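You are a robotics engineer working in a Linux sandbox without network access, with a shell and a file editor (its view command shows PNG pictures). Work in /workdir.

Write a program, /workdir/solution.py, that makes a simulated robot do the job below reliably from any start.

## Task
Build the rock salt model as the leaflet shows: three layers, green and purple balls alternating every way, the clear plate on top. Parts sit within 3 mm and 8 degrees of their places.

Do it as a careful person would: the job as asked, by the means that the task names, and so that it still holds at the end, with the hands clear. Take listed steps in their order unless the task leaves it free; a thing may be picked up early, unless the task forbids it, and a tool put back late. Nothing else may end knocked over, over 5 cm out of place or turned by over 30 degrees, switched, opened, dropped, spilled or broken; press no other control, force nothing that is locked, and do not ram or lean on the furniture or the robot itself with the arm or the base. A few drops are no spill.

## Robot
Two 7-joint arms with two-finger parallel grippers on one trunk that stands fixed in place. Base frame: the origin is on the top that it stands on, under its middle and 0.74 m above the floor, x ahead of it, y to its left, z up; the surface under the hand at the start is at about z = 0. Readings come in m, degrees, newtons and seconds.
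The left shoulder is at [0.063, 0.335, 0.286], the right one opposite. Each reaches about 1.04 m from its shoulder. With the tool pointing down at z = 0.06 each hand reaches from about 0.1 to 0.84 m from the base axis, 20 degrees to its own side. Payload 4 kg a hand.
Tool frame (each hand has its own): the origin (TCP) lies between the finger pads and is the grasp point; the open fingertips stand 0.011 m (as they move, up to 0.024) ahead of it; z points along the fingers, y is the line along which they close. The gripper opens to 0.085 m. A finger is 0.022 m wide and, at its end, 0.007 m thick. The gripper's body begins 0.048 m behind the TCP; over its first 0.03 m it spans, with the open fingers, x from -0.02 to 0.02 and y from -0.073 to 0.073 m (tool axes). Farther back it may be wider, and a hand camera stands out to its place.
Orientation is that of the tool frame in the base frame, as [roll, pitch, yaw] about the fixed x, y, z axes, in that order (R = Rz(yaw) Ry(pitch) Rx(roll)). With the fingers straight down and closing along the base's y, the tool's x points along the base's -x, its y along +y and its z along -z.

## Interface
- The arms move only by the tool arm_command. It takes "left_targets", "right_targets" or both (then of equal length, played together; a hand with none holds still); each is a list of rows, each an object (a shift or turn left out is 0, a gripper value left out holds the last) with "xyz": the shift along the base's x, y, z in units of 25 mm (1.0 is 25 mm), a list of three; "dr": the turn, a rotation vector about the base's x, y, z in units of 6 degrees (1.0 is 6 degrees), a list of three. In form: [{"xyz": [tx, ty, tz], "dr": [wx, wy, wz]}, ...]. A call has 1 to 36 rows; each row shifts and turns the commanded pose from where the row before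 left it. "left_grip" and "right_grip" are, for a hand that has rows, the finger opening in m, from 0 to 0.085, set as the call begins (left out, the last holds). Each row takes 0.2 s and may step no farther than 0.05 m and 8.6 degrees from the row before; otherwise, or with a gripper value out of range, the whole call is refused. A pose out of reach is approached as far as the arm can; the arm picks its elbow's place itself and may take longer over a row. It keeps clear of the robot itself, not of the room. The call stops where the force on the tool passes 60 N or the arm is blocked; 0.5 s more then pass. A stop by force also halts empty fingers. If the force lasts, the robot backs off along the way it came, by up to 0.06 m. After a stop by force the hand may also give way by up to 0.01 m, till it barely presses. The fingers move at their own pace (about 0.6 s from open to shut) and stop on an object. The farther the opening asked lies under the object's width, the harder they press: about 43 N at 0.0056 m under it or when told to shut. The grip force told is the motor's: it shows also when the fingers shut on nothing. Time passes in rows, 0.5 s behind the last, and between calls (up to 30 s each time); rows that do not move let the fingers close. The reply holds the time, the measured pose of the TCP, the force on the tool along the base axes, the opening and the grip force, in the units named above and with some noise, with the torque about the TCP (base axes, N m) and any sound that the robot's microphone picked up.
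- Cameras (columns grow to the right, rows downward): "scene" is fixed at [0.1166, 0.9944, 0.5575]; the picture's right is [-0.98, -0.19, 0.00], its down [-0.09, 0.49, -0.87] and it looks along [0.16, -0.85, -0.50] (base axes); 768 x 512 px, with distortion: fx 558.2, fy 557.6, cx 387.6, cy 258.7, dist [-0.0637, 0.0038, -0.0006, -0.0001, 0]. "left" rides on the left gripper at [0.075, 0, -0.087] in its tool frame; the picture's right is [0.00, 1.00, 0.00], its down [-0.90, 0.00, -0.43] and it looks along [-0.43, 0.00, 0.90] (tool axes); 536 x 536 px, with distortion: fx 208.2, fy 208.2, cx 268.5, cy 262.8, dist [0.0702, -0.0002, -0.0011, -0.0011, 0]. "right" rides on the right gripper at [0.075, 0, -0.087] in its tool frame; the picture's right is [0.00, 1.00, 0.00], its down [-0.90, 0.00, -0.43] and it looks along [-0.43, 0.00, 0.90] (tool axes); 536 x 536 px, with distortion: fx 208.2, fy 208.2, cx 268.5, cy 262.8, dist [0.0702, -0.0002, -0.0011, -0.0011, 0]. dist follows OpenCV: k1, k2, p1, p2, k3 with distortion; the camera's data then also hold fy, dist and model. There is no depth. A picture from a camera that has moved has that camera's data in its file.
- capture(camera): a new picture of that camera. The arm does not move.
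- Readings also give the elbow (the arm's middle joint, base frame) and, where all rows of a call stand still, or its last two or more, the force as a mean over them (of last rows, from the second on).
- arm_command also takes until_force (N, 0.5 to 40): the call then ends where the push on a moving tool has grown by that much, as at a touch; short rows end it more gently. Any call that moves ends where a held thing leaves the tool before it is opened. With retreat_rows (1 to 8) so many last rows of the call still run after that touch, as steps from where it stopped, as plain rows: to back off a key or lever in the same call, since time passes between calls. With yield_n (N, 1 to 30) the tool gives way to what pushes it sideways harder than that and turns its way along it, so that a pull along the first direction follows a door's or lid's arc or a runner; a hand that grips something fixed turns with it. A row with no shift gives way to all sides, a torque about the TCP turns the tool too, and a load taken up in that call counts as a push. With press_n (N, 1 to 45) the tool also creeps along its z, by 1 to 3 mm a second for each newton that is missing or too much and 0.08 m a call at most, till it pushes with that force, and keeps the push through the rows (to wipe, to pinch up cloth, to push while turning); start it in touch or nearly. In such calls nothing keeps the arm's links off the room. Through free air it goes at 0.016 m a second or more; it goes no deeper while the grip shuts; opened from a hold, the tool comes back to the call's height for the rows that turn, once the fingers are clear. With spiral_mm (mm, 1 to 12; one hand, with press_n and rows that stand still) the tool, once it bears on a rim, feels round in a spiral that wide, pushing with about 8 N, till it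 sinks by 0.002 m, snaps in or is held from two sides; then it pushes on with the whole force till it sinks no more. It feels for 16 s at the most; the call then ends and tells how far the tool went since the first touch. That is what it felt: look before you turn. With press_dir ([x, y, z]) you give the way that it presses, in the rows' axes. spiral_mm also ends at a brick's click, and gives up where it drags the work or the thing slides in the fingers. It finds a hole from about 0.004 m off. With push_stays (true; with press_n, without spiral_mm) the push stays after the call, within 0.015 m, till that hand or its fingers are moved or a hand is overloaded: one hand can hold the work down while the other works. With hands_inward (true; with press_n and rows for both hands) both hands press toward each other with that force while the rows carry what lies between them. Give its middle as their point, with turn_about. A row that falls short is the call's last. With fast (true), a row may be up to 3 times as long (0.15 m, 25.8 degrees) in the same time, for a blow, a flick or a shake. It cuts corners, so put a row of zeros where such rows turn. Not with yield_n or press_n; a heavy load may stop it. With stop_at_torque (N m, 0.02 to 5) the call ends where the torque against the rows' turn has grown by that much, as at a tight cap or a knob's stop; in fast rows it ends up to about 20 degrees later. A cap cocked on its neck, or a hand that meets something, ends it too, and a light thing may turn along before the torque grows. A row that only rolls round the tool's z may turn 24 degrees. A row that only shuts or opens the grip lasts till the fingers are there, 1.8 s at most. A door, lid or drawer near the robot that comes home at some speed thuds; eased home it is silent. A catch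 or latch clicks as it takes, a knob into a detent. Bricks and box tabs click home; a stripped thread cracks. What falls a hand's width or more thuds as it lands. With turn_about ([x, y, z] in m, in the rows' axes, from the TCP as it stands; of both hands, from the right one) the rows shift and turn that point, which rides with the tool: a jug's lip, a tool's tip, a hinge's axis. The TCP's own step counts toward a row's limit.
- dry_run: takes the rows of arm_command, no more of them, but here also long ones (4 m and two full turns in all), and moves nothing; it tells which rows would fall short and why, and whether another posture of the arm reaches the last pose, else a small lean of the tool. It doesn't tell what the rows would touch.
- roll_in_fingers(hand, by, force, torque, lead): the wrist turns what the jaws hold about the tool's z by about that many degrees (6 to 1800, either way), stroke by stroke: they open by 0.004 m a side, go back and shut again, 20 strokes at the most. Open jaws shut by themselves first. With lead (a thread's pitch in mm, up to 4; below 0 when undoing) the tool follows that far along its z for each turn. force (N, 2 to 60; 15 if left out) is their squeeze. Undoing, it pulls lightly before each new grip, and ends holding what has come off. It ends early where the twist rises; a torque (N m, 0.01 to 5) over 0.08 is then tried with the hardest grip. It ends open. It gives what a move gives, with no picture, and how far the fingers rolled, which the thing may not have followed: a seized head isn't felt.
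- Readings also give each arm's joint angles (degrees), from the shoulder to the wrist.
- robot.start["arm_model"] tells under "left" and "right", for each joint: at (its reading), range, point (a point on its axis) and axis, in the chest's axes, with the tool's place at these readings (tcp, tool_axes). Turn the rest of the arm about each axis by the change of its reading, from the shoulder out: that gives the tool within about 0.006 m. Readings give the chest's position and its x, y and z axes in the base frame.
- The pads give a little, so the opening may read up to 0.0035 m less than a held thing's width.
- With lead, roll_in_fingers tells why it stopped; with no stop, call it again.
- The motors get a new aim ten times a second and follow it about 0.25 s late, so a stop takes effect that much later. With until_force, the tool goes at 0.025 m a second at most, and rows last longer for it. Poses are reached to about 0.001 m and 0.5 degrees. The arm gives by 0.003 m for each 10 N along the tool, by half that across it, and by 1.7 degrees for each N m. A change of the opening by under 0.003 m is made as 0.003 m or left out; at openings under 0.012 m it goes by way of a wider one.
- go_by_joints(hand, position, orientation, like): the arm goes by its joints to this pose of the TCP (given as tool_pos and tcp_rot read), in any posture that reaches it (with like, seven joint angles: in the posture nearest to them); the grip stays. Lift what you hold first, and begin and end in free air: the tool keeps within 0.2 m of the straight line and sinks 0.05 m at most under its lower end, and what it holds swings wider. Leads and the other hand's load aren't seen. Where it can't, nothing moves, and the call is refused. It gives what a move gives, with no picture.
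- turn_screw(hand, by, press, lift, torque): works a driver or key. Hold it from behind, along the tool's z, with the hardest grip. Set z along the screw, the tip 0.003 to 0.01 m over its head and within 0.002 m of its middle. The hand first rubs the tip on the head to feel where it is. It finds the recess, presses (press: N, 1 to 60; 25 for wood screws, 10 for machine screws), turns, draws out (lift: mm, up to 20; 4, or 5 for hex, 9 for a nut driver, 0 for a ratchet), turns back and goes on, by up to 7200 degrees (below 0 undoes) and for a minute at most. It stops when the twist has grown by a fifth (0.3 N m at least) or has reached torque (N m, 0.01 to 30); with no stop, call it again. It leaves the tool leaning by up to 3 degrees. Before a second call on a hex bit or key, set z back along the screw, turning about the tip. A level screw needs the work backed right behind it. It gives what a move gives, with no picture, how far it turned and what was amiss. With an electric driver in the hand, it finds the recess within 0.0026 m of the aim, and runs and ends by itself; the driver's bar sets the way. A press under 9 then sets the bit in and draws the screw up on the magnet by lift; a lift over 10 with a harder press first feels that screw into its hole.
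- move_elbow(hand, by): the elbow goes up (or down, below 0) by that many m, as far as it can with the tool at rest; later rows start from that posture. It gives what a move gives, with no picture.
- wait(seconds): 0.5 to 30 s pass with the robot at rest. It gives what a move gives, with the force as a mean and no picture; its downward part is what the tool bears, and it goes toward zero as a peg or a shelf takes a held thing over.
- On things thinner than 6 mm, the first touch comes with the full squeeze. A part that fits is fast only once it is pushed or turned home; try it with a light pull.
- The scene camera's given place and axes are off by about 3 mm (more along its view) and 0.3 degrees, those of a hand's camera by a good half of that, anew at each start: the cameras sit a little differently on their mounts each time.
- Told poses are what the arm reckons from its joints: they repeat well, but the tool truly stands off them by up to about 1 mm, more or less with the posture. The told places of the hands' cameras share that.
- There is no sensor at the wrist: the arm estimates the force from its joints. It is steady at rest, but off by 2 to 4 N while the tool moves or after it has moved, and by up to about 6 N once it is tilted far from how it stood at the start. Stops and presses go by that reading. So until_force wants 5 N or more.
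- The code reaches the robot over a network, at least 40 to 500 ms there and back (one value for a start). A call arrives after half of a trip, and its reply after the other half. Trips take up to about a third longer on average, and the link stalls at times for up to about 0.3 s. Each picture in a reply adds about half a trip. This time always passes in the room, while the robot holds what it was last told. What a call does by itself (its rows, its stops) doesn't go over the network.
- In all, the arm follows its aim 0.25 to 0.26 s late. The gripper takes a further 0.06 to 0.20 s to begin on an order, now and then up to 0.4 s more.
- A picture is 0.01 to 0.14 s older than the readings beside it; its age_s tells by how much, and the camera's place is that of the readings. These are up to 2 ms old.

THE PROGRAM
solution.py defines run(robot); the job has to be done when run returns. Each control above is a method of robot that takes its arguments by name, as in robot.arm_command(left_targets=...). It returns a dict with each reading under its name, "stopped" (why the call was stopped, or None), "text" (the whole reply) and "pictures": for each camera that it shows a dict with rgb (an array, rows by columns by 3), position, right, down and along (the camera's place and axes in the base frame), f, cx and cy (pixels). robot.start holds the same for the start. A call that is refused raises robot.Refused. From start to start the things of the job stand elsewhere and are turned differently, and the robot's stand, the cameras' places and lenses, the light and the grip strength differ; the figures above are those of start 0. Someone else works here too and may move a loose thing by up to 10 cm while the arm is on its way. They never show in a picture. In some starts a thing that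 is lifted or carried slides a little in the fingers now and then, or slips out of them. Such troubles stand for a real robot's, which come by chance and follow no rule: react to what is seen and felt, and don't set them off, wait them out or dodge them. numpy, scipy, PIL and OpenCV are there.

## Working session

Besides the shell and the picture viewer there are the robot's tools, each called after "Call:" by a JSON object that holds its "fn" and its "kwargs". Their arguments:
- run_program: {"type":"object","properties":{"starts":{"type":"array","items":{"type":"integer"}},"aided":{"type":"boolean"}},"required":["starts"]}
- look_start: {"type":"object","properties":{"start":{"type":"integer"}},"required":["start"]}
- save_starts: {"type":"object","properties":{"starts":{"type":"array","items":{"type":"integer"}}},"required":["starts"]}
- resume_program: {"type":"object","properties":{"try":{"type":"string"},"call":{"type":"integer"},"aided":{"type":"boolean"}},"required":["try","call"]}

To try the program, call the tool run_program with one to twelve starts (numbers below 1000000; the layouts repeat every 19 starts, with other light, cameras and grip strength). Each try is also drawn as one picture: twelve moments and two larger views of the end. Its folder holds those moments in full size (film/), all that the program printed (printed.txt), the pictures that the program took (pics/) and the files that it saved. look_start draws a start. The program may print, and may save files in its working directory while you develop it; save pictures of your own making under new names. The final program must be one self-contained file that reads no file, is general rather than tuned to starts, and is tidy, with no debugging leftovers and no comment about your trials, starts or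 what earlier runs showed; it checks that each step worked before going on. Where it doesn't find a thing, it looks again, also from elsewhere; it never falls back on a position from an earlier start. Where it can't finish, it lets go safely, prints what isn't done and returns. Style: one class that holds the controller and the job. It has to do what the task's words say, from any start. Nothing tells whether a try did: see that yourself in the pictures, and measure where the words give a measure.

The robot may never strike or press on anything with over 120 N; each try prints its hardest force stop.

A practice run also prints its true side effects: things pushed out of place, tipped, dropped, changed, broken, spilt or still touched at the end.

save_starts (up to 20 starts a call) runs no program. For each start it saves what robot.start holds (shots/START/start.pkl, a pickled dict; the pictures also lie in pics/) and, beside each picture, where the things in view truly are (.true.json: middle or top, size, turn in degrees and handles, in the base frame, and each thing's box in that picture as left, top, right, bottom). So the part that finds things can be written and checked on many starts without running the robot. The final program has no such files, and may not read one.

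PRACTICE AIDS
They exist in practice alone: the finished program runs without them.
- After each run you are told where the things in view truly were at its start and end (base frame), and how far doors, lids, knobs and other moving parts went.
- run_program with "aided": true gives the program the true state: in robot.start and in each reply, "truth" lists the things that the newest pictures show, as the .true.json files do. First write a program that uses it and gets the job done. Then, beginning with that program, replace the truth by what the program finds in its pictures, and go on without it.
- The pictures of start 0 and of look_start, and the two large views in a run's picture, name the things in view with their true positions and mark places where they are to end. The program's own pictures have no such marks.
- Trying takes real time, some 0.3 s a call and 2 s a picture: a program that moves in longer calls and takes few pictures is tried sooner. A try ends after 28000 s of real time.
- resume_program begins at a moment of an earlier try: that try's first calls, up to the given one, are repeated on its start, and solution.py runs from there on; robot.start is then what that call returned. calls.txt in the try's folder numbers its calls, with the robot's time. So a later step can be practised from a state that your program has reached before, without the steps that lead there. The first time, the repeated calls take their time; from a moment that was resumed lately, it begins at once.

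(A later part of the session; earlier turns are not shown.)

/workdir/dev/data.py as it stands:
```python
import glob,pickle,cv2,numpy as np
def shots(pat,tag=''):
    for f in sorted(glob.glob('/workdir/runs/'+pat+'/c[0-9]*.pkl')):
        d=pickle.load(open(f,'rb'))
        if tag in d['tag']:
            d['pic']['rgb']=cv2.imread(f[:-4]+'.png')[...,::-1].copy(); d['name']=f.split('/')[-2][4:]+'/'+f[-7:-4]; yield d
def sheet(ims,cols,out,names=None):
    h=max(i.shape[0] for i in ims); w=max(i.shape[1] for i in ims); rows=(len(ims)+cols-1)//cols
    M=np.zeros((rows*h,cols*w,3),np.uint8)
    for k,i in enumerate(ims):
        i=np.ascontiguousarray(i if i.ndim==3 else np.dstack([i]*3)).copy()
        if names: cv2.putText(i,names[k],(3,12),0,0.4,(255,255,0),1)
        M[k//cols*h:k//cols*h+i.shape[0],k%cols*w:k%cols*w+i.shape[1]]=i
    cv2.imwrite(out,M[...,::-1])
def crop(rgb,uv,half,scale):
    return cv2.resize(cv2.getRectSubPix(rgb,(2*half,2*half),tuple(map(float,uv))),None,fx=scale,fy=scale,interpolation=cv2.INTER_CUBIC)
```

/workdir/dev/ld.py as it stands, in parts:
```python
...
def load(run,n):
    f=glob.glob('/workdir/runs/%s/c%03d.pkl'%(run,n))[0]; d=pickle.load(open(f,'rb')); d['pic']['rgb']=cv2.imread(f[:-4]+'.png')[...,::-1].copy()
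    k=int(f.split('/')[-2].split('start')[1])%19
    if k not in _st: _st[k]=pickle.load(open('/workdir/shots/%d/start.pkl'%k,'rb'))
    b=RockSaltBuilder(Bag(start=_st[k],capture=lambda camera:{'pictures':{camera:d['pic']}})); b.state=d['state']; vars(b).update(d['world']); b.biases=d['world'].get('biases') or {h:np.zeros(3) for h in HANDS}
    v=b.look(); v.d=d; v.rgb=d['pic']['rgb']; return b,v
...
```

```bash
cd /workdir && cat src/b_vision.py
```

```text
# ---------------------------------------------------------------- pictures

def project(view, points):
    """Pixels of base-frame points; what lies behind the camera falls far outside the picture."""
    local = (points - view.origin) @ view.axes
    depth = np.maximum(local[..., 2], 1e-3)
    x, y = local[..., 0] / depth, local[..., 1] / depth
    k1, k2, p1, p2, k3 = view.dist
    r2 = np.minimum(x * x + y * y, 6.0)
    radial = 1 + r2 * (k1 + r2 * (k2 + r2 * k3))
    bent = np.stack([x * radial + 2 * p1 * x * y + p2 * (r2 + 2 * x * x),
                     y * radial + 2 * p2 * x * y + p1 * (r2 + 2 * y * y)], -1)
    pixels = bent * np.diag(view.lens)[:2] + view.lens[:2, 2]
    return np.where(((local[..., 2] > 0.01) & (r2 < 6.0))[..., None], pixels, -1e4)


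def rays(view, pixels):
    flat = cv2.undistortPointsIter(np.asarray(pixels, float).reshape(-1, 1, 2), view.lens, view.dist, None, None,
                                   (cv2.TERM_CRITERIA_COUNT, 20, 0))[:, 0]
    return unit(np.c_[flat, np.ones(len(flat))] @ view.axes.T)


def sample(image, pixels):
    """The picture's values at those pixels, zero outside it."""
    flat = pixels.reshape(-1, 2).astype(np.float32)
    padded = np.resize(flat, (len(flat) // 512 + 1, 512, 2))
    values = cv2.remap(image, padded, None, cv2.INTER_LINEAR)
    return values.reshape(-1, *image.shape[2:])[:len(flat)].reshape(pixels.shape[:-1] + image.shape[2:])


def outline(view, centre, radius, count=32):
    """Points on a sphere's rim as the camera sees it, and the outward directions there."""
    sight = centre - view.origin
    sine = min(radius / np.linalg.norm(sight), 0.9)
    outward = ring(unit(sight), count) * np.sqrt(1 - sine ** 2) - unit(sight) * sine
    return centre + radius * outward, outward


def paint(view, canvas, points, value):
    """Fills the convex hull of the points as the camera sees it."""
    pixels = project(view, points)
    pixels = pixels[pixels[:, 0] > -5e3]
    if len(pixels) > 2:
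        cv2.fillConvexPoly(canvas, cv2.convexHull(np.round(pixels * 8).astype(np.int32)), value, shift=3)


def paint_capsule(view, canvas, start, end, radius, value):
    stops = np.linspace(start, end, int(np.linalg.norm(end - start) / 0.05) + 2)
    rims = [outline(view, stop, radius, 20)[0] for stop in stops]
    for pair in zip(rims, rims[1:]):
        paint(view, canvas, np.vstack(pair), value)


def paint_post(view, canvas, foot, bottom, top, radius, value):
    rim = ring(UP, 20) * radius
    paint(view, canvas, np.vstack([at_height(foot, bottom) + rim, at_height(foot, top) + rim]), value)


def open_area(view, tool, width):
    """The part of the picture that the camera's own hand does not hide."""
    clear = np.ones(view.image.shape[:2], np.float32)
    clear[[0, 1, -2, -1]] = clear[:, [0, 1, -2, -1]] = 0
    for *centre, radius in gripper_spheres(width):
        if centre[2] > -0.09:
            paint(view, clear, outline(view, tool[:3] + tool_axes(tool) @ centre, radius + 0.001, 12)[0], 0)
    clear[int(project(view, tool[:3] + tool_axes(tool) @ [0.02, 0, -0.053])[1]):] = 0
    return clear


def hiding(view, capsules):
    """A copy of the view in which whatever lies behind these capsules counts as unseen."""
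    view = Bag(**{**vars(view), "clear": view.clear.copy()})
    for start, end, radius in capsules:
        paint_capsule(view, view.clear, start, end, radius, 0)
    return view


def exposure(view, point):
    """How well a point is seen: 0 if hidden, up to 1 from straight above."""
    return float(sample(view.clear, project(view, point[None]))[0] * unit(view.origin - point)[2])


def on_ray(view, point, z):
    """The point at height z that the camera sees in line with this one."""
    return view.origin + (point - view.origin) * (view.origin[2] - z) / (view.origin[2] - point[2])


def make_view(picture, tool, width):
    """A hand camera's picture, with its colours reckoned against the table's."""
    left, _, right = np.linalg.svd(np.column_stack([picture["right"], picture["down"], picture["along"]]))
    view = Bag(origin=np.array(picture["position"], float), axes=left @ right, dist=np.array(picture["dist"], float),
               lens=np.array([[picture["f"], 0, picture["cx"]], [0, picture["fy"], picture["cy"]], [0, 0, 1.0]]),
               image=cv2.GaussianBlur(picture["rgb"].astype(np.float32), (0, 0), 0.7))
    view.told = view.origin, view.axes
    view.clear = open_area(view, tool, width)
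    logs = np.log(view.image + 8)
    shades = np.dstack([logs[..., 1] - logs[..., 0], logs[..., 2] - logs[..., 1], logs.mean(2)])
    grid = np.argwhere(view.clear[::6, ::6] > 0) * 6
    sights = rays(view, grid[:, ::-1])
    ground = view.origin + sights * (view.origin[2] / np.maximum(-sights[:, 2:], 1e-3))
    bare = (np.abs(ground[:, :2] - [0.27, 0.02]) < [0.25, 0.54]).all(1)
    seen = shades[tuple(grid[bare if bare.sum() > 200 else ...].T)]
    seen = seen[seen[:, 2] >= np.percentile(seen[:, 2], 35)]
    greener, bluer, lighter = np.moveaxis(shades - np.median(seen, 0), 2, 0)
    view.tint = {"green": np.minimum(greener, (greener - bluer) / 2),
                 "purple": np.minimum((bluer - greener) / 2, 0.25 - greener),
                 "dark": -lighter, "pale": bluer + greener, "wood": -greener - 0.15 * bluer}
    return view


def mounted(view, mount):
    """Corrects the camera's told place by a shift and a turn along the camera's own axes."""
    origin, axes = view.told
    view.origin = origin + axes @ mount[:3]
    view.axes = axes @ Rotation.from_rotvec(mount[3:]).as_matrix()
    return view


def find_edges(view, points, outward, tint, step, reach):
    """Seeks an edge across a model's contour where the tint falls outward by about that step or more."""
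    pixels = project(view, points)
    normals = project(view, points + 1e-4 * outward) - pixels
    along = project(view, points + 1e-4 * np.cross(outward, unit(points - view.origin))) - pixels
    normals = unit(normals - unit(along) * dot(normals, unit(along))[:, None])
    offsets = np.arange(-reach - 2, reach + 2.25, 0.5)
    lines = pixels[:, None] + normals[:, None] * offsets[:, None]
    colours, tints, free = sample(view.image, lines), sample(view.tint[tint], lines), sample(view.clear, lines) > 0.99
    slope = np.linalg.norm(colours[:, 5:-3] - colours[:, 3:-5], axis=2)
    fall = np.clip((tints[:, :-8] - tints[:, 8:]) / step, 0, 1)
    peak = np.pad((slope[:, 1:-1] >= slope[:, :-2]) & (slope[:, 1:-1] >= slope[:, 2:]), ((0, 0), (1, 1)))
    score = np.sqrt(slope) * fall * peak * free[:, :-8] * free[:, 8:] * (1 - 0.4 * (offsets[4:-4] / reach) ** 2)
    rows, best = np.arange(len(pixels)), np.clip(score.argmax(1), 1, score.shape[1] - 2)
    before, here, after = (slope[rows, best + k] for k in (-1, 0, 1))
    offset = offsets[4:-4][best] + 0.25 * (before - after) / np.minimum(before - 2 * here + after, -1e-6)
    found = (score[rows, best] > 0) & (fall[rows, best] > 0.5) & (here > 2.5)
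    return Bag(pixels=pixels + normals * np.where(found, offset, 0)[:, None], normals=normals, found=found,
               exposed=free[:, len(offsets) // 2 - 4:len(offsets) // 2 + 5].all(1))


def misfit(view, points, edges):
    """How far, in pixels, the found edges lie outside the model's contour."""
    return dot(edges.pixels - project(view, points), edges.normals)[edges.found]


def settle(contours, start, spread, reaches):
    """Fits a model to its edges.

    contours(parameters) lists (view, points, outward directions, tint, step), and
    spread is how far each parameter may plausibly lie from its start. Returns the parameters,
    their uncertainty, and the share of the exposed contour that agrees with them.
    """
    start, spread = np.asarray(start, float), np.asarray(spread, float)
    scaled = np.zeros(len(start))
    for reach in reaches:
        edges = [find_edges(*part, reach) for part in contours(start + scaled * spread)]

        def errors(x):
            parts = contours(start + x * spread)
            return np.concatenate([misfit(*part[:2], e) for part, e in zip(parts, edges)])

        for _ in range(4):
            now = errors(scaled)
            slopes = np.column_stack([(errors(scaled + 1e-3 * e) - now) / 1e-3 for e in np.eye(len(start))])
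            weights = 1 / (1 + (now / max(0.35, reach / 6)) ** 2) / 0.7 ** 2
            normal = slopes.T @ (slopes * weights[:, None]) + np.eye(len(start))
            scaled = scaled - np.linalg.solve(normal, slopes.T @ (now * weights) + scaled)
    agreeing = np.sum(np.abs(errors(scaled)) < 0.8)
    return Bag(x=start + scaled * spread, sigma=np.sqrt(np.diag(np.linalg.inv(normal))) * spread, count=agreeing,
               share=agreeing / max(sum((e.exposed | e.found).sum() for e in edges), 1))


def slab_rim(view, centre, axes, half, thick, count=22):
    """The outline of a rectangular slab whose underside has that centre, as the camera sees it."""
    points, outward, half = [], [], np.resize(half, 5)
    for k, normal in enumerate(level(np.arange(4) * 90.0) @ axes.T):
        side = np.cross(axes[:, 2], normal)
        middle = centre + normal * half[k] + axes[:, 2] * thick
        if dot(view.origin - middle, normal) > 0:
            middle = middle - axes[:, 2] * thick
        points.append(middle + side * np.linspace(-0.88, 0.88, count)[:, None] * half[k + 1])
        sight = np.cross(side, middle - view.origin)
        outward.append(np.tile(unit(sight) * np.sign(dot(sight, normal)), (count, 1)))
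    return np.vstack(points), np.vstack(outward)


def disc_rim(view, centre, axis, radius, count):
    """The rim of a flat disc, with outward directions square to the line of sight."""
    spokes = ring(axis, count)
    points = centre + spokes * radius
    outward = unit(np.cross(np.cross(axis, spokes), points - view.origin))
    return points, outward * np.sign(dot(outward, spokes))[:, None]


# ---------------------------------------------------------------- flat things

def chart(views, z, shade, area=AREA, cell=0.003):
    """A map of the plane at height z: shade(view) averaged over the views, and how well each cell is seen."""
    xs, ys = np.arange(*area[:, 0], cell), np.arange(*area[:, 1], cell)
    points = np.stack([*np.meshgrid(xs, ys, indexing="ij"), np.full((len(xs), len(ys)), z)], -1)
    total, weight = np.zeros(points.shape[:2]), np.zeros(points.shape[:2])
    for view in views:
        pixels = project(view, points)
        steep = sample(view.clear, pixels) * unit(view.origin - points)[..., 2] ** 4
        total += steep * sample(shade(view).astype(np.float32), pixels)
        weight += steep
    return Bag(value=total / np.maximum(weight, 1e-6), seen=np.minimum(weight / 0.03, 1), points=points, cell=cell)


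def match_shape(plan, regions, size, yaws):
    """Scores a shape at each cell of a map. regions(u, v) lists (gain, mask) in the shape's own axes."""
    ticks = np.arange(-int(size / plan.cell), int(size / plan.cell) + 1) * plan.cell
    offsets = np.stack([*np.meshgrid(ticks, ticks, indexing="ij"), np.zeros((len(ticks),) * 2)], -1)
    layers = np.dstack([plan.value * plan.seen, plan.seen]).astype(np.float32)
    best, turn = np.full(plan.value.shape, -1.0), np.zeros(plan.value.shape)
    for yaw in yaws:
        score, cover = 0.0, 1.0
        for gain, mask in regions(offsets @ level(yaw), offsets @ level(yaw + 90.0)):
            means = cv2.filter2D(layers, -1, (mask / mask.sum()).astype(np.float32), borderType=cv2.BORDER_CONSTANT)
            score = score + gain * means[..., 0] / np.maximum(means[..., 1], 0.05)
            cover = np.minimum(cover, means[..., 1])
        score = score * np.minimum(cover / 0.5, 1)
        turn, best = np.where(score > best, yaw, turn), np.maximum(score, best)
    return best, turn


def best_places(plan, score, turn, least, spacing, count):
    places, score = [], score.copy()
    while len(places) < count and score.max() > least:
        cell = np.unravel_index(score.argmax(), score.shape)
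        places.append(Bag(centre=at_height(plan.points[cell], 0.0), yaw=float(turn[cell]), score=score[cell]))
        score[apart(plan.points, plan.points[cell]) < spacing] = -1
    return places


def slab_regions(half_u, half_v, inner, outer):
    def regions(u, v):
        beyond = np.maximum(np.abs(u) - half_u, np.abs(v) - half_v)
        return [(1, (beyond < 0) & (beyond > -inner)), (-1, (beyond > 0) & (beyond < outer))]
    return regions


def around(point, size):
    return np.array([point[:2] - size, point[:2] + size])


def spot_regions(inner, outer, gain):
    def regions(u, v):
        return [(1, np.hypot(u, v) < inner), (-gain, np.abs(np.hypot(u, v) - outer) < 0.004)]
    return regions


def spot_leaflet(views):
    """The middle of the leaflet's lower edge; yaw is the bearing that it leans away to."""
    def edge(u, v):
        beyond = np.abs(v) - LEAFLET_HALF
        return [(1, (np.abs(u) < 0.003) & (beyond < 0)), (-0.4, (np.abs(u) < 0.003) & (beyond > 0) & (beyond < 0.03))]

    plan = chart(views, 0.003, lambda view: np.clip(view.tint["pale"], -0.05, 0.3))
    paper, _ = match_shape(plan, lambda u, v: [(1, (np.abs(u - 0.07) < 0.06) & (np.abs(v) < 0.15))], 0.16, [0.0])
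    plan.value = np.clip(np.gradient(plan.value, axis=0) / 0.03, -1, 1) * cv2.erode(plan.seen, np.ones((5, 5)))
    score, turn = match_shape(plan, edge, 0.25, np.arange(-40.0, 41, 1))
    return best_places(plan, score * np.clip(paper / 0.13, 0, 1), turn, 0.4, 1.0, 1)


def spot_boards(views, area):
    plan = chart(views, BOARD_TOP, lambda view: np.clip((view.tint["wood"] - 0.04) / 0.1, 0, 1), area)
    score, turn = match_shape(plan, slab_regions(*BOARD_HALF, 0.02, 0.012), 0.12, np.arange(0.0, 180, 3))
    return best_places(plan, score, turn, 0.45, 0.1, 2)


def spot_bases(views, area):
    plan = chart(views, BASE_TOP, lambda view: np.clip(view.tint["dark"], -0.5, 1.6) - 3 * np.clip(view.tint["wood"], 0, 0.3), area)
    score, turn = match_shape(plan, slab_regions(BASE_HALF, BASE_HALF, 0.015, 0.015), 0.12, np.arange(0.0, 90, 4))
    return best_places(plan, score, turn, 0.15, 0.04, 4)


def spot_plates(views, area):
    plan = chart(views, 0.7 * KNOB_TOP, lambda view: np.clip(view.tint["dark"], -1.0, 1.5), area, 0.002)
    knob, _ = match_shape(plan, spot_regions(0.007, 0.024, 1), 0.035, [0.0])
    plan = chart(views, PLATE_THICK, lambda view: np.clip(view.tint["pale"], -0.05, 0.4) / 0.2 * (view.tint["green"] < 0.15),
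                 area, 0.002)
    score, turn = match_shape(plan, slab_regions(PLATE_HALF, PLATE_HALF, 0.014, 0.012), 0.07, np.arange(0.0, 90, 6))
    return best_places(plan, np.minimum(score, 1) * np.clip(knob / 0.5, 0, 1), turn, 0.2, 0.04, 5)


def spot_balls(views, colour, area):
    radius = RADIUS[colour]
    plan = chart(views, SLEEVE_HALF, lambda view: np.clip((view.tint[colour] - 0.18) / 0.2, 0, 1), area, 0.002)
    score, turn = match_shape(plan, spot_regions(radius, 1.3 * radius + 0.008, 1.4), 0.04, [0.0])
    return best_places(plan, score, turn, 0.2, 1.7 * radius, 9)
```

```bash
cd /workdir && cat src/c_fits.py; cat dev/debug.py dev/ld.py dev/sum.sh
```

```text
# ---------------------------------------------------------------- the things, measured closely

def leaflet_face(leaflet):
    """Points all over the leaflet's face."""
    slope = np.linspace([-0.006, 0.0, 0.0], [LEAFLET_DEPTH - 0.006, 0.0, LEAFLET_TOP], 24)
    width = np.linspace(-1, 1, 36)[:, None, None] * [0.0, LEAFLET_HALF + 0.008, 0.0]
    return leaflet.centre + (slope + width).reshape(-1, 3) @ spin(leaflet.yaw).T


def fit_board(view, board):
    def contours(x):
        return [(view, *slab_rim(view, at_height(x, 0.0), spin(x[2]), BOARD_HALF, BOARD_TOP), "wood", 0.06)]

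    fit = settle(contours, [*board.centre[:2], board.yaw], [0.008, 0.008, 4], (7, 3))
    return Bag(centre=at_height(fit.x, 0.0), yaw=fit.x[2]) if fit.count >= 45 else None


def stack_capsules(base, stacks):
    return [(seat(base, rod, 0), seat(base, rod, count - 1), 0.019) for rod, count in enumerate(stacks) if count]


def coloured_rims(view, base, stacks):
    """The rims of the base's dots and of the balls on its rods, as (points, outward directions, colour)."""
    rims = []
    for rod, foot in enumerate(rod_feet(base)):
        rims.append((*disc_rim(view, foot + BASE_TOP * UP, UP, DOT_RADIUS, 24), colour_at(rod, 0)))
        for layer in range(stacks[rod]):
            colour = colour_at(rod, layer)
            rims.append((*outline(view, seat(base, rod, layer), RADIUS[colour], 24), colour))
    return rims


def base_contours(view, guess, stacks):
    """A function of (x, y, yaw) that lists the contours of the model which are in sight near that guess."""
    drawn, shown = draw_model(view, guess, stacks), []
    for points, outward, colour in coloured_rims(view, guess, stacks):
        margin = 2 * outward * np.linalg.norm(points - view.origin, axis=1, keepdims=True) / view.lens[0, 0]
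        patch = np.float32(drawn == 1 + COLOURS.index(colour))
        inner, outer = (sample(patch, project(view, points + side * margin)) for side in (-1, 1))
        shown.append((inner > 0.9) & (outer < 0.1))

    def contours(x):
        base = Bag(centre=at_height(x, 0.0), yaw=x[2])
        parts = [(view, points[keep], outward[keep], colour, 0.15)
                 for (points, outward, colour), keep in zip(coloured_rims(view, base, stacks), shown) if keep.any()]
        return parts + [(view, *slab_rim(view, base.centre, spin(base.yaw), BASE_HALF, BASE_TOP, 14), "dark", 0.2)]
    return contours


def fit_base(view, base, stacks):
    """The base near that guess, or None if the picture does not show it there."""
    for reaches in ((7, 4), (3, 2)):
        fit = settle(base_contours(view, base, stacks), [*base.centre[:2], base.yaw], [0.004, 0.004, 3], reaches)
        base = Bag(centre=at_height(fit.x, 0.0), yaw=fit.x[2], sigma=fit.sigma[:2].max(), share=fit.share, count=fit.count)
    if fit.count < 25 or fit.share < 0.4 or base.sigma > 0.0008:
        return None
    drawn = draw_model(view, base, stacks)
    shown = [likeness(view, drawn, cv2.erode(np.uint8(drawn == label), np.ones((3, 3))) > 0) for label in (1, 2)]
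    return base if min(shown) > 0.3 and max(shown) > 0.55 else None


def fit_mount(views, base):
    """Fits the camera's place on the hand, together with the bare base that all these views show."""
    models = [base_contours(view, base, [0] * 4) for view in views]

    def contours(x):
        for view in views:
            mounted(view, x[3:])
        return [part for model in models for part in model(x)]

    return settle(contours, [*base.centre[:2], base.yaw, 0, 0, 0, 0, 0, 0],
                  [0.01, 0.01, 5, 0.002, 0.002, 0.003, 0.004, 0.004, 0.004], (7, 4, 2))


def draw_model(view, base, stacks):
    """The colours that the camera should see on the base: 1 for green, 2 for purple."""
    canvas = np.zeros(view.clear.shape, np.uint8)
    feet = list(enumerate(rod_feet(base)))
    for rod, foot in feet:
        paint_post(view, canvas, foot, BASE_TOP, BASE_TOP, DOT_RADIUS, 1 + rod % 2)
    for layer in range(LAYERS):
        z = BASE_TOP + PITCH * (layer + 0.5)
        for rod, foot in feet:
            if layer < stacks[rod]:
                radius = RADIUS[colour_at(rod, layer)]
                paint_post(view, canvas, foot, z - SLEEVE_HALF, z, SLEEVE_RADIUS, 0)
                paint(view, canvas, outline(view, at_height(foot, z), radius)[0], 1 + (rod + layer) % 2)
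                paint_post(view, canvas, foot, z + 0.9 * radius, z + SLEEVE_HALF, SLEEVE_RADIUS, 0)
        for rod, foot in feet:
            if layer >= stacks[rod]:
                paint_post(view, canvas, foot, z - SLEEVE_HALF, z + SLEEVE_HALF, ROD_RADIUS, 0)
    for rod, foot in feet:
        paint_post(view, canvas, foot, PLATE_SEAT, ROD_TOP, ROD_RADIUS, 0)
    return canvas


def likeness(view, drawn, where):
    """The share of those pixels that have the colour drawn; a half if next to none is in sight."""
    where = where & (view.clear > 0.99)
    seen = np.where(view.tint["green"] > 0.2, 1, 2 * (view.tint["purple"] > 0.2))
    return (np.sum(seen[where] == drawn[where]) + 2) / (where.sum() + 4)


def shows_more(view, base, stacks, rod):
    """By how much the picture favours one more ball on that rod; from -1 to 1."""
    drawn = [draw_model(view, base, stacks + extra * (np.arange(4) == rod)) for extra in (0, 1)]
    return likeness(view, drawn[1], drawn[0] != drawn[1]) - likeness(view, drawn[0], drawn[0] != drawn[1])


def fit_sphere(views, colour, centre, spread, reaches, axis=None):
    """Fits a ball's centre; blur makes the ball seem a little smaller, and by how much is fitted too."""
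    bare = [... if axis is None else beside_sleeve(view, colour, centre, axis) for view in views]

    def contours(x):
        parts = []
        for view, keep in zip(views, bare):
            radius = RADIUS[colour] + x[3] * np.linalg.norm(centre - view.origin) / view.lens[0, 0]
            points, outward = outline(view, x[:3], radius, RIM_POINTS)
            parts.append((view, points[keep], outward[keep], colour, 0.2))
        return parts

    fit = settle(contours, [*centre, -0.35], [*spread, 0.2], reaches)
    fit.centre = fit.x[:3]
    return fit


def beside_sleeve(view, colour, centre, axis):
    """Which points of a ball's outline are not hidden by the nearer end of its sleeve."""
    points = outline(view, centre, RADIUS[colour], RIM_POINTS)[0]
    spine = centre + np.sign(dot(axis, view.origin - centre)) * axis * np.linspace(0, SLEEVE_HALF, 8)[:, None]
    gaps = np.linalg.norm(np.cross(unit(points - view.origin)[:, None], spine - view.origin), axis=-1)
    return gaps.min(1) > 1.15 * SLEEVE_RADIUS


def sleeve_score(view, colour, centre, axes):
    """How well the picture shows a ball's sleeve along each of these axes."""
    radius, eye = RADIUS[colour], view.origin - centre
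    sight = unit(eye)
    axes = axes * np.sign(dot(axes, sight) + 1e-9)[:, None]
    facing = dot(axes, sight)
    side = unit(np.cross(axes, sight))
    front = np.cross(side, axes)
    neck = np.sqrt(radius ** 2 - SLEEVE_RADIUS ** 2)
    points, tangents, weights = [], [], []
    for end in (1, -1):
        for edge in (1, -1):
            for height in neck + (SLEEVE_HALF - neck) * np.arange(0.125, 1, 0.25):
                points.append(axes * end * height + side * edge * SLEEVE_RADIUS)
                tangents.append(axes)
                weights.append(np.sqrt(1 - facing ** 2) * (SLEEVE_HALF - neck) / 4)
    for height, size, shown in ((SLEEVE_HALF, SLEEVE_RADIUS, 0), (SLEEVE_HALF, BORE_RADIUS, 0), (neck, SLEEVE_RADIUS, 1),
                                (-SLEEVE_HALF, SLEEVE_RADIUS, 1), (-neck, SLEEVE_RADIUS, 1)):
        for a in np.radians(np.arange(7.5, 360, 15) if shown == 0 else np.arange(-82.5, 90, 15)):
            points.append(axes * height + (front * np.cos(a) + side * np.sin(a)) * size)
            tangents.append(side * np.cos(a) - front * np.sin(a))
            weights.append(np.hypot(np.cos(a), np.sin(a) * facing) * size * np.radians(15) * (1 if shown else np.clip(facing * 3, 0.5, 1)))
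    points, tangents, weights = np.array(points), np.array(tangents), np.array(weights)
    towards = unit(eye - points)
    hidden = (dot(points, towards) < 0) & (np.linalg.norm(np.cross(points, towards), axis=-1) < radius * 1.03)
    pixels = project(view, centre + points)
    normals = unit(project(view, centre + points + 1e-4 * tangents) - pixels)[..., ::-1] * [1, -1]
    before, after = sample(view.image, pixels - normals), sample(view.image, pixels + normals)
    contrast = np.linalg.norm(after - before, axis=-1) / (np.linalg.norm(after + before, axis=-1) + 30)
    edges = np.sum((np.tanh(contrast / 0.1) - 0.3) * weights * ~hidden * sample(view.clear, pixels), 0)

    ticks = np.linspace(-radius, radius, 21)
    grid = np.stack(np.meshgrid(ticks, ticks), -1).reshape(-1, 2)
    grid = grid[np.linalg.norm(grid, axis=1) < 0.92 * radius]
    skin = grid @ np.array(across(sight)) + np.sqrt(radius ** 2 - np.sum(grid ** 2, 1))[:, None] * sight
    pixels = project(view, centre + skin)
    tint = sample(view.tint[colour], pixels)
    grey = np.clip(1 - 2 * tint / max(np.percentile(tint, 70), 0.2), -1, 1) * sample(view.clear, pixels)
    covered = np.zeros((len(axes), len(skin)), bool)
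    for height in np.linspace(neck, SLEEVE_HALF, 5):
        towards = unit(eye - skin)
        reach = (height - axes @ skin.T) / np.maximum(axes @ towards.T, 1e-3)
        hit = skin + towards * reach[..., None] - axes[:, None] * height
        covered |= (reach > -0.002) & (np.linalg.norm(hit, axis=-1) < SLEEVE_RADIUS)
    return edges + covered @ grey * (ticks[1] - ticks[0]) ** 2 / 0.003


def fit_axis(view, colour, centre, near, within):
    """The direction of a ball's sleeve, within that angle of a given one."""
    for _ in range(3):
        turns = np.arange(300)
        tilt = np.arccos(1 - (1 - np.cos(np.radians(within))) * turns / turns[-1])[:, None]
        first, second = across(near)
        axes = near * np.cos(tilt) + np.sin(tilt) * (first * np.cos(2.4 * turns[:, None]) + second * np.sin(2.4 * turns[:, None]))
        near, within = axes[sleeve_score(view, colour, centre, axes).argmax()], within / 5
    return near


def fit_plate(views, centre, axes, spread, reaches):
    """Fits the plate's outline and holes; spread is for its middle and for its turns about x, y and z."""
    def turned(x):
        return Rotation.from_rotvec(x[3:], degrees=True).as_matrix() @ axes

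    def contours(x):
        parts, now = [], turned(x)
        for view in views:
            parts.append((view, *slab_rim(view, x[:3], now, PLATE_HALF, PLATE_THICK), "pale", 0.08))
            for hole in rod_feet(Bag(centre=UP * PLATE_THICK / 2, yaw=0.0)) @ now.T + x[:3]:
                points, outward = disc_rim(view, hole, now[:, 2], HOLE_RADIUS, 10)
                parts.append((view, points, -outward, "pale", 0.06))
        return parts

    fit = settle(contours, [*centre, 0, 0, 0], spread, reaches)
    fit.centre, fit.axes = fit.x[:3], turned(fit.x)
    return fit


def shows_knob(view, centre, axes):
    """Whether a dark knob stands out against the plate that has this middle."""
    knob = centre + axes[:, 2] * KNOB_MIDDLE + ring(axes[:, 2], 12) * 0.7 * RADIUS["plate"]
    sheet = centre + ring(axes[:, 2], 24) * 0.8 * PLATE_HALF
    dark, around = (sample(view.tint["dark"], project(view, points)) for points in (knob, sheet))
    return np.percentile(dark, 60) - np.percentile(around, 35) > 0.3


def fit_held(view, part):
    """The part between the fingers as the picture shows it, or None; view and part are in the tool frame."""
    if part.kind != "plate":
        view.tint = {**view.tint, part.kind: view.tint[part.kind] + 0.25 * np.maximum(view.tint["dark"], 0)}
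    best, lead = None, 1.0
    for slide in SLIDES:
        if part.kind == "plate":
            fit = fit_plate([view], part.centre + slide, part.axes, [0.002, 0.001, 0.003, 3, 3, 3], (9, 4, 2))
        else:
            fit = fit_sphere([view], part.kind, part.centre + slide, [0.002, 0.001, 0.003], (7, 4, 2), part.axes[:, 2])
        if fit.share > 0.5 and fit.count >= 10 and (not best or fit.count > lead * best.count):
            best, lead = fit, 1.0 if slide.any() else 1.3
    return best


# ---- development logging
import builtins, pickle, time as _time, traceback
_f = open("log.txt", "w")
np.set_printoptions(suppress=True, linewidth=250, precision=4)
def log(*a): builtins.print(*a, file=_f, flush=True)
def print(*a): log("SAY", *a); ("in place" not in str(a) or "not" in str(a)) and builtins.print(*a)
def _fmt(v):
    if isinstance(v, Bag): return "{" + " ".join(f"{k}={_fmt(x)}" for k, x in vars(v).items() if k in ("kind","hand","pose","cost","rod","turn","centre","yaw","rest","part")) + (" ax=%s"%np.round(v.axes[:,2],2) if hasattr(v,"kind") and hasattr(v,"axes") else "") + "}"
    if isinstance(v, np.ndarray): return "[" + " ".join("%.4f" % x if abs(x) < 1 else "%.1f" % x for x in v.ravel()[:9]) + "]"
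    if isinstance(v, float): return "%.3f" % v
    return str(v)
class _Robot:
    def __init__(s, r): s.r = r; s.start = r.start; s.Refused = r.Refused; s.calls = 0; s.n = 0
    def __getattr__(s, k):
        def f(**a):
            if s.n > 260: raise RuntimeError("picture budget")
            s.calls += 1; o = getattr(s.r, k)(**a)
            if k == "capture":
                b = s.b; s.n += 1; h = a["camera"]; pic = dict(o["pictures"][h]); rgb = pic.pop("rgb")
                cv2.imwrite(f"c{s.n:03d}.png", rgb[..., ::-1])
                pickle.dump(dict(pic=pic, hand=h, tag=[x.name for x in traceback.extract_stack()][-3], truth=o.get("truth"), state={k: v for k, v in b.state.items() if k not in ("pictures", "truth")},
                                 world={k: getattr(b, k) for k in ("mounts","biases","held","leaflet","base","boards","loose","stacks","hand")}), open(f"c{s.n:03d}.pkl", "wb"))
                s.truth = o.get("truth"); log(f"  #{s.calls} pic {s.n}")
            return o
        return f
class Debug(RockSaltBuilder):
    def follow(s, path, grip=None, still=0, careful=False):
        ok = super().follow(path, grip, still, careful); o = s.state; h = s.hand
        e = s.pose() - path[-1]; e[3] = wrap(e[3]); q = posture(s.arms[h], path[-1])
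        log(f"  #{s.robot.calls} t{o['t']:.0f}", h[0], "c" if careful else "m", len(path) - 1, _fmt(path[-1]), "err", np.round(e[:3] * 1000, 1), np.round(e[3:], 1), "F", o[h + "_force"], "w", o[h + "_width"],
            "J", np.round(o[h + "_joint angles"]).astype(int), "de %.2f" % np.linalg.norm(o[h + "_elbow"] - q.elbow), "" if ok else "FAIL " + str(o["stopped"])[:150])
        return ok
def _wrap(name, after):
    base = getattr(RockSaltBuilder, name)
    def f(s, *a, **k):
        r = base(s, *a, **k); after(s, r, *a, **k); return r
    setattr(Debug, name, f)
def _true(s, part):
    T = [t for t in getattr(s.robot, "truth", None) or [] if part.kind in t["name"]]
    if not T: return ""
    t = min(T, key=lambda t: np.linalg.norm(t["centre"] - part.centre)); return "true-est %s tilt %s" % (np.round((t["centre"] - part.centre) * 1000, 1), t["tilt"])
_caller = lambda: traceback.extract_stack()[-4].name
_wrap("measure", lambda s, r, p, v: (_caller() == "pick") and log("measure", r, _fmt(p), _true(s, p)))
_wrap("measure_held", lambda s, r, v: log("held", _fmt(s.held), "sh %.2f n %d" % (r.share, r.count) if r else "UNSEEN", _true(s, s.carried())))
_wrap("hold", lambda s, r, p: _caller() == "pick" and log("hold", _fmt(s.held)))
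_wrap("locate_base", lambda s, r, v, a: log("base", r, _fmt(s.base)))
_wrap("survey", lambda s, r, t: log("SURVEY", _fmt(s.leaflet), _fmt(s.base), *map(_fmt, s.boards), "\n   ", "\n    ".join(map(_fmt, s.loose)), "\n", s.mounts))
_wrap("plan_install", lambda s, r, like=None: (not like or not r) and log("plan_install", _fmt(r)))
_wrap("plan_put_down", lambda s, r, like=None: log("plan_put_down", _fmt(r)))
_wrap("give_way", lambda s, r, p: log("GIVE WAY"))
_wrap("thread", lambda s, r, p, n: log("thread" if r else "MISS", n))
_pick = RockSaltBuilder.pick
Debug.pick = lambda s, plan: (log("PICK", _fmt(plan), s.stacks), _pick(s, plan))[1]
_more = shows_more
def shows_more(*a):
    r = _more(*a); log("shows_more %.2f" % r); return r
def run(robot):
    r = _Robot(robot); r.b = Debug(r)
    try: r.b.run()
    except Exception: log(traceback.format_exc()); raise
    log("END calls", r.calls, "pics", r.n, "cpu %.0f" % _time.process_time())
import sys,time,glob,pickle; sys.path.insert(0,'/workdir/dev')
from data import *
exec(''.join(open(f).read() for f in sorted(glob.glob('/workdir/src/[a-z]_*.py'))))
np.set_printoptions(precision=2,suppress=True,linewidth=200)
_st={}
def load(run,n):
    f=glob.glob('/workdir/runs/%s/c%03d.pkl'%(run,n))[0]; d=pickle.load(open(f,'rb')); d['pic']['rgb']=cv2.imread(f[:-4]+'.png')[...,::-1].copy()
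    k=int(f.split('/')[-2].split('start')[1])%19
    if k not in _st: _st[k]=pickle.load(open('/workdir/shots/%d/start.pkl'%k,'rb'))
    b=RockSaltBuilder(Bag(start=_st[k],capture=lambda camera:{'pictures':{camera:d['pic']}})); b.state=d['state']; vars(b).update(d['world']); b.biases=d['world'].get('biases') or {h:np.zeros(3) for h in HANDS}
    v=b.look(); v.d=d; v.rgb=d['pic']['rgb']; return b,v
def frames(run,tag=''):
    for f in sorted(glob.glob('/workdir/runs/%s/c[0-9]*.pkl'%run)):
        if tag in pickle.load(open(f,'rb'))['tag']: yield f.split('/')[-2],int(f.split('/')[-1][1:-4])
def true(v,name,near=None):
    T=[t for t in v.d['truth'] or [] if name in t['name']]
    return min(T,key=lambda t:0 if near is None else np.linalg.norm(t['centre']-near)) if T else None
def overlay(v,point,H,S,parts=(),reach=2,gain=1.0,pts=None):
    uv=project(v,point); im=crop(np.clip(v.rgb*gain,0,255).astype(np.uint8),uv,H,S); P=lambda q:tuple(np.round((q-uv+H)*S-.5).astype(int))
    for p in parts:
        e=find_edges(*p,reach)
        for q,qq,ok,ex in zip(project(p[0],p[1]),e.pixels,e.found,e.exposed):
            if q[0]<-5e3: continue
            cv2.circle(im,P(q),1,(255,0,0) if ex else (0,0,255),-1)
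            if ok: cv2.circle(im,P(qq),1,(255,255,0),-1)
    if pts is not None:
        for q in project(v,pts): cv2.circle(im,P(q),1,(0,255,255),-1)
    return im
RUNS=[r.split('/')[-1] for r in sorted(glob.glob('/workdir/runs/00[56]*'))]
#!/bin/sh
# one line per run
for d in /workdir/runs/$1*; do f=$d/log.txt; echo "$(basename $d) $(tail -1 $f | cut -c1-40) picks $(grep -c ^PICK $f) giveway $(grep -c '^GIVE' $f) miss $(grep -c ^MISS $f) put $(grep -c '^plan_put' $f) surveys $(grep -c ^SURVEY $f) unseen $(grep -c UNSEEN $f) nobase $(grep -c '^base False' $f) lost $(grep -c 'not held' $f) minshow $(grep ^shows_more $f | awk '{print $2}' | sort -n | head -1)"; done
```

```bash
cd /workdir && cat dev/data.py | head -40; grep -n "pic 8[5-9]$\|pic 9[0-5]$" runs/008_start31/log.txt | head -20; awk '/pic 84$/,/pic 95$/' runs/008_start31/log.txt | cut -c1-230 | head -80
```

```text
import glob,pickle,cv2,numpy as np
def shots(pat,tag=''):
    for f in sorted(glob.glob('/workdir/runs/'+pat+'/c[0-9]*.pkl')):
        d=pickle.load(open(f,'rb'))
        if tag in d['tag']:
            d['pic']['rgb']=cv2.imread(f[:-4]+'.png')[...,::-1].copy(); d['name']=f.split('/')[-2][4:]+'/'+f[-7:-4]; yield d
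def sheet(ims,cols,out,names=None):
    h=max(i.shape[0] for i in ims); w=max(i.shape[1] for i in ims); rows=(len(ims)+cols-1)//cols
    M=np.zeros((rows*h,cols*w,3),np.uint8)
    for k,i in enumerate(ims):
        i=np.ascontiguousarray(i if i.ndim==3 else np.dstack([i]*3)).copy()
        if names: cv2.putText(i,names[k],(3,12),0,0.4,(255,255,0),1)
        M[k//cols*h:k//cols*h+i.shape[0],k%cols*w:k%cols*w+i.shape[1]]=i
    cv2.imwrite(out,M[...,::-1])
def crop(rgb,uv,half,scale):
    return cv2.resize(cv2.getRectSubPix(rgb,(2*half,2*half),tuple(map(float,uv))),None,fx=scale,fy=scale,interpolation=cv2.INTER_CUBIC)
438:  #286 pic 85
440:  #288 pic 86
449:  #290 pic 87
453:  #292 pic 88
460:  #296 pic 89
465:  #299 pic 90
469:  #301 pic 91
476:  #305 pic 92
480:  #307 pic 93
487:  #311 pic 94
491:  #313 pic 95
  #284 pic 84
  #285 t509 r m 9 [0.4200 -0.1200 0.3300 20.0 0.0000 0.0000] err [-0.3  0.9 -1.2] [0.1 0.  0.2] F [-1.2, -0.2, 1.4] w 0.0851 J [ 19  16 -15  85   4  80 -14] de 0.03 
  #286 pic 85
  #287 t514 r m 21 [0.2200 -0.1200 0.3300 165.0 0.0000 0.0000] err [-0.2 -0.1  1.8] [ 0.1  0.2 -0.1] F [1.0, 0.2, 0.9] w 0.0851 J [ 19  -6 -29 107  -3  78 118] de 0.02 
  #288 pic 86
base True {centre=[0.4563 0.0279 0.0000] yaw=66.262}
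SURVEY {centre=[0.5810 0.0730 0.0000] yaw=-3.000} {centre=[0.4563 0.0279 0.0000] yaw=66.262} {centre=[0.3464 -0.1821 0.0000] yaw=89.811} {centre=[0.3451 0.2488 0.0000] yaw=92.665} 
    {kind=green centre=[0.2463 0.3497 0.0220] ax=[0. 0. 1.]}
    {kind=purple centre=[0.1141 0.2693 0.0110] ax=[ 0.08  1.   -0.01]}
    {kind=plate centre=[0.2049 -0.3258 -0.0000] ax=[-0. -0.  1.]} 
 {'left': array([ 0.0002,  0.001 ,  0.0001,  0.0019, -0.0039,  0.0054]), 'right': array([ 0.0007, -0.0004,  0.0017, -0.0006,  0.0019, -0.0019])}
PICK {part={kind=green centre=[0.2463 0.3497 0.0220] ax=[0. 0. 1.]} hand=right pose=[0.2463 0.3476 0.0338 90.0 10.0 0.0000] cost=1.193} [2 2 3 3]
  #289 t523 r m 13 [0.2463 0.3363 0.2300 90.0 10.0 0.0000] err [-0.   0.4 -0.8] [ 0.  -0.2  0.1] F [-0.4, -0.4, -0.6] w 0.0428 J [ 67  53 -18  41  12  79  11] de 0.04 
  #290 pic 87
base False {centre=[0.4563 0.0279 0.0000] yaw=66.262}
measure True {kind=green centre=[0.2454 0.3497 0.0220] ax=[0. 0. 1.]} true-est [-0.4  1.3  0. ] tilt 0
  #291 t527 r m 4 [0.2454 0.3363 0.0978 90.0 10.0 0.0000] err [ 0.2 -0.6  1. ] [ 0.1  0.1 -0.1] F [1.9, 0.5, -0.8] w 0.0428 J [ 66  57 -17  56  14  59  10] de 0.05 
  #292 pic 88
measure False {kind=green centre=[0.2454 0.3497 0.0220] ax=[0. 0. 1.]} true-est [-99.4  -5.7  -6. ] tilt 90
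  #293 t528 r m 4 [0.2455 0.3287 0.1382 90.1 10.1 -0.0985] err [0.8 0.1 0. ] [-0.1 -0.   0.1] F [2.2, 3.1, -2.2] w 0.0428 J [ 66  54 -17  55  13  63  10] de 0.05 
  #294 t529 r m 3 [0.2463 0.3288 0.2300 90.0 10.1 0.0000] err [-1.1 -0.2 -0.1] [ 0.1  0.  -0.1] F [-0.4, 0.7, -1.0] w 0.0428 J [ 67  51 -18  45  12  76  11] de 0.04 
GIVE WAY
PICK {part={kind=green centre=[0.2454 0.3497 0.0220] ax=[0. 0. 1.]} hand=right pose=[0.2444 0.3478 0.0338 60.0 10.0 0.0000] cost=1.210} [2 2 3 3]
  #295 t531 r m 5 [0.2387 0.3381 0.2300 60.0 10.0 0.0000] err [0.7 0.4 0.2] [-0.1  0.1 -0. ] F [0.9, 1.5, -1.3] w 0.0428 J [ 73  52  -9  42  11  78 -20] de 0.02 
  #296 pic 89
base True {centre=[0.4558 0.0268 0.0000] yaw=66.553}
PICK {part={kind=green centre=[0.1464 0.3425 0.0160] ax=[0.93 0.21 0.29]} hand=left pose=[0.1562 0.3447 0.0315 12.4 -33.0 0.0000] cost=3.079} [2 2 3 3]
  #297 t539 r m 27 [0.3900 -0.5600 0.3400 -35.0 0.0000 0.0000] err [ 0.6 -0.5  0.6] [ 0.  -0.1 -0.2] F [0.1, -1.0, -1.2] w 0.0851 J [  0  15  47  87 -11  83  12] de 0.06 
  #298 t542 l m 9 [0.1908 0.3523 0.2300 12.4 -33.0 0.0000] err [-0.   0.2  0.4] [0.  0.1 0.3] F [-1.3, -2.6, 2.7] w 0.0431 J [-16  10  -5 123   0  81  -2] de 0.01 
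  #299 pic 90
base False {centre=[0.4558 0.0268 0.0000] yaw=66.553}
measure True {kind=green centre=[0.1474 0.3432 0.0160] ax=[-0.97 -0.24  0.  ]} true-est [-1.4  0.8  0. ] tilt 90
  #300 t546 l m 5 [0.1915 0.3541 0.0860 13.8 -33.0 0.0000] err [-0.5 -0.2 -0.1] [ 0.2 -0.1 -0.2] F [0.7, -3.0, 3.5] w 0.0431 J [-16  31  -4 133   1  49  -3] de 0.02 
  #301 pic 91
measure False {kind=green centre=[0.1474 0.3432 0.0160] ax=[-0.97 -0.24  0.  ]} true-est [-1.4  0.8  0. ] tilt 90
  #302 t547 l m 4 [0.2122 0.3592 0.1194 14.0 -33.1 -0.1675] err [ 0.7 -0.7  0.8] [-0.   0.1 -0. ] F [0.6, -1.2, 1.3] w 0.0431 J [-16  26  -4 128   0  59  -2] de 0.02 
  #303 t549 l m 4 [0.2129 0.3585 0.2300 14.0 -33.0 -0.1677] err [-0.1  0.7 -0.9] [ 0.1  0.1 -0. ] F [0.8, -2.3, 2.6] w 0.0431 J [-16  12  -4 119   0  81  -2] de 0.01 
GIVE WAY
PICK {part={kind=green centre=[0.1474 0.3432 0.0160] ax=[-0.97 -0.24  0.  ]} hand=left pose=[0.1572 0.3456 0.0315 13.8 -33.0 0.0000] cost=3.323} [2 2 3 3]
  #304 t550 l m 1 [0.1915 0.3541 0.2300 13.8 -33.0 0.0000] err [-0.3 -0.  -0.1] [-0.3 -0.1  0. ] F [1.7, -1.6, 1.2] w 0.0431 J [-16  10  -4 123   0  81  -2] de 0.01 
  #305 pic 92
base False {centre=[0.4558 0.0268 0.0000] yaw=66.553}
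measure True {kind=green centre=[0.1472 0.3428 0.0160] ax=[-0.97 -0.25  0.04]} true-est [-1.2  1.2  0. ] tilt 90
  #306 t554 l m 5 [0.1912 0.3540 0.0860 14.3 -33.0 0.0000] err [ 0.1  0.1 -0. ] [ 0.2 -0.   0.1] F [0.1, -2.9, 2.8] w 0.0431 J [-16  31  -4 133   1  49  -4] de 0.02 
  #307 pic 93
measure False {kind=green centre=[0.1472 0.3428 0.0160] ax=[-0.97 -0.25  0.04]} true-est [-1.2  1.2  0. ] tilt 90
  #308 t556 l m 4 [0.2124 0.3595 0.1195 14.4 -33.0 0.0839] err [ 0.1 -0.6  0.3] [ 0.1  0.1 -0.1] F [-0.9, -3.0, 3.1] w 0.0431 J [-16  27  -5 128   1  59  -3] de 0.02 
  #309 t557 l m 4 [0.2125 0.3589 0.2300 14.5 -32.9 0.0000] err [ 0.   0.  -0.3] [0.  0.1 0. ] F [-0.5, -3.2, 1.3] w 0.0431 J [-17  12  -5 119   0  81  -2] de 0.01 
GIVE WAY
PICK {part={kind=green centre=[0.1472 0.3428 0.0160] ax=[-0.97 -0.25  0.04]} hand=left pose=[0.1569 0.3453 0.0315 14.3 -33.0 0.0000] cost=3.974} [2 2 3 3]
  #310 t558 l m 1 [0.1912 0.3540 0.2300 14.3 -33.0 0.0000] err [ 0.2 -0.4  0. ] [-0.3 -0.1 -0. ] F [2.1, -2.9, 2.8] w 0.0431 J [-17  10  -5 123   0  81  -2] de 0.01 
  #311 pic 94
base False {centre=[0.4558 0.0268 0.0000] yaw=66.553}
measure True {kind=green centre=[0.1478 0.3433 0.0160] ax=[0.97 0.24 0.04]} true-est [-1.8  0.7  0. ] tilt 90
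  #312 t563 l m 5 [0.1920 0.3540 0.0860 13.6 -33.0 0.0000] err [-0.7  0.4  0.3] [ 0.3 -0.2  0.1] F [0.9, -3.1, 2.5] w 0.0431 J [-16  31  -4 133   1  49  -3] de 0.02 
  #313 pic 95
```

```bash
cd /workdir && cat > dev/t2.py <<'E'
from ld import *
ims=[];names=[]
for r,n in (('008_start31',90),('008_start31',91),('008_start24',86),('008_start24',89),('008_start27',76),('008_start27',90)):
    b,v=load(r,n); im=v.rgb.copy(); im[v.clear<0.5]=(im[v.clear<0.5]*0.6+np.array([80,0,0])).astype(np.uint8); ims.append(im); names.append(r+' %d'%n)
sheet(ims,3,'/tmp/a.png',names)
E
python dev/t2.py
```

```text
(no output)
```

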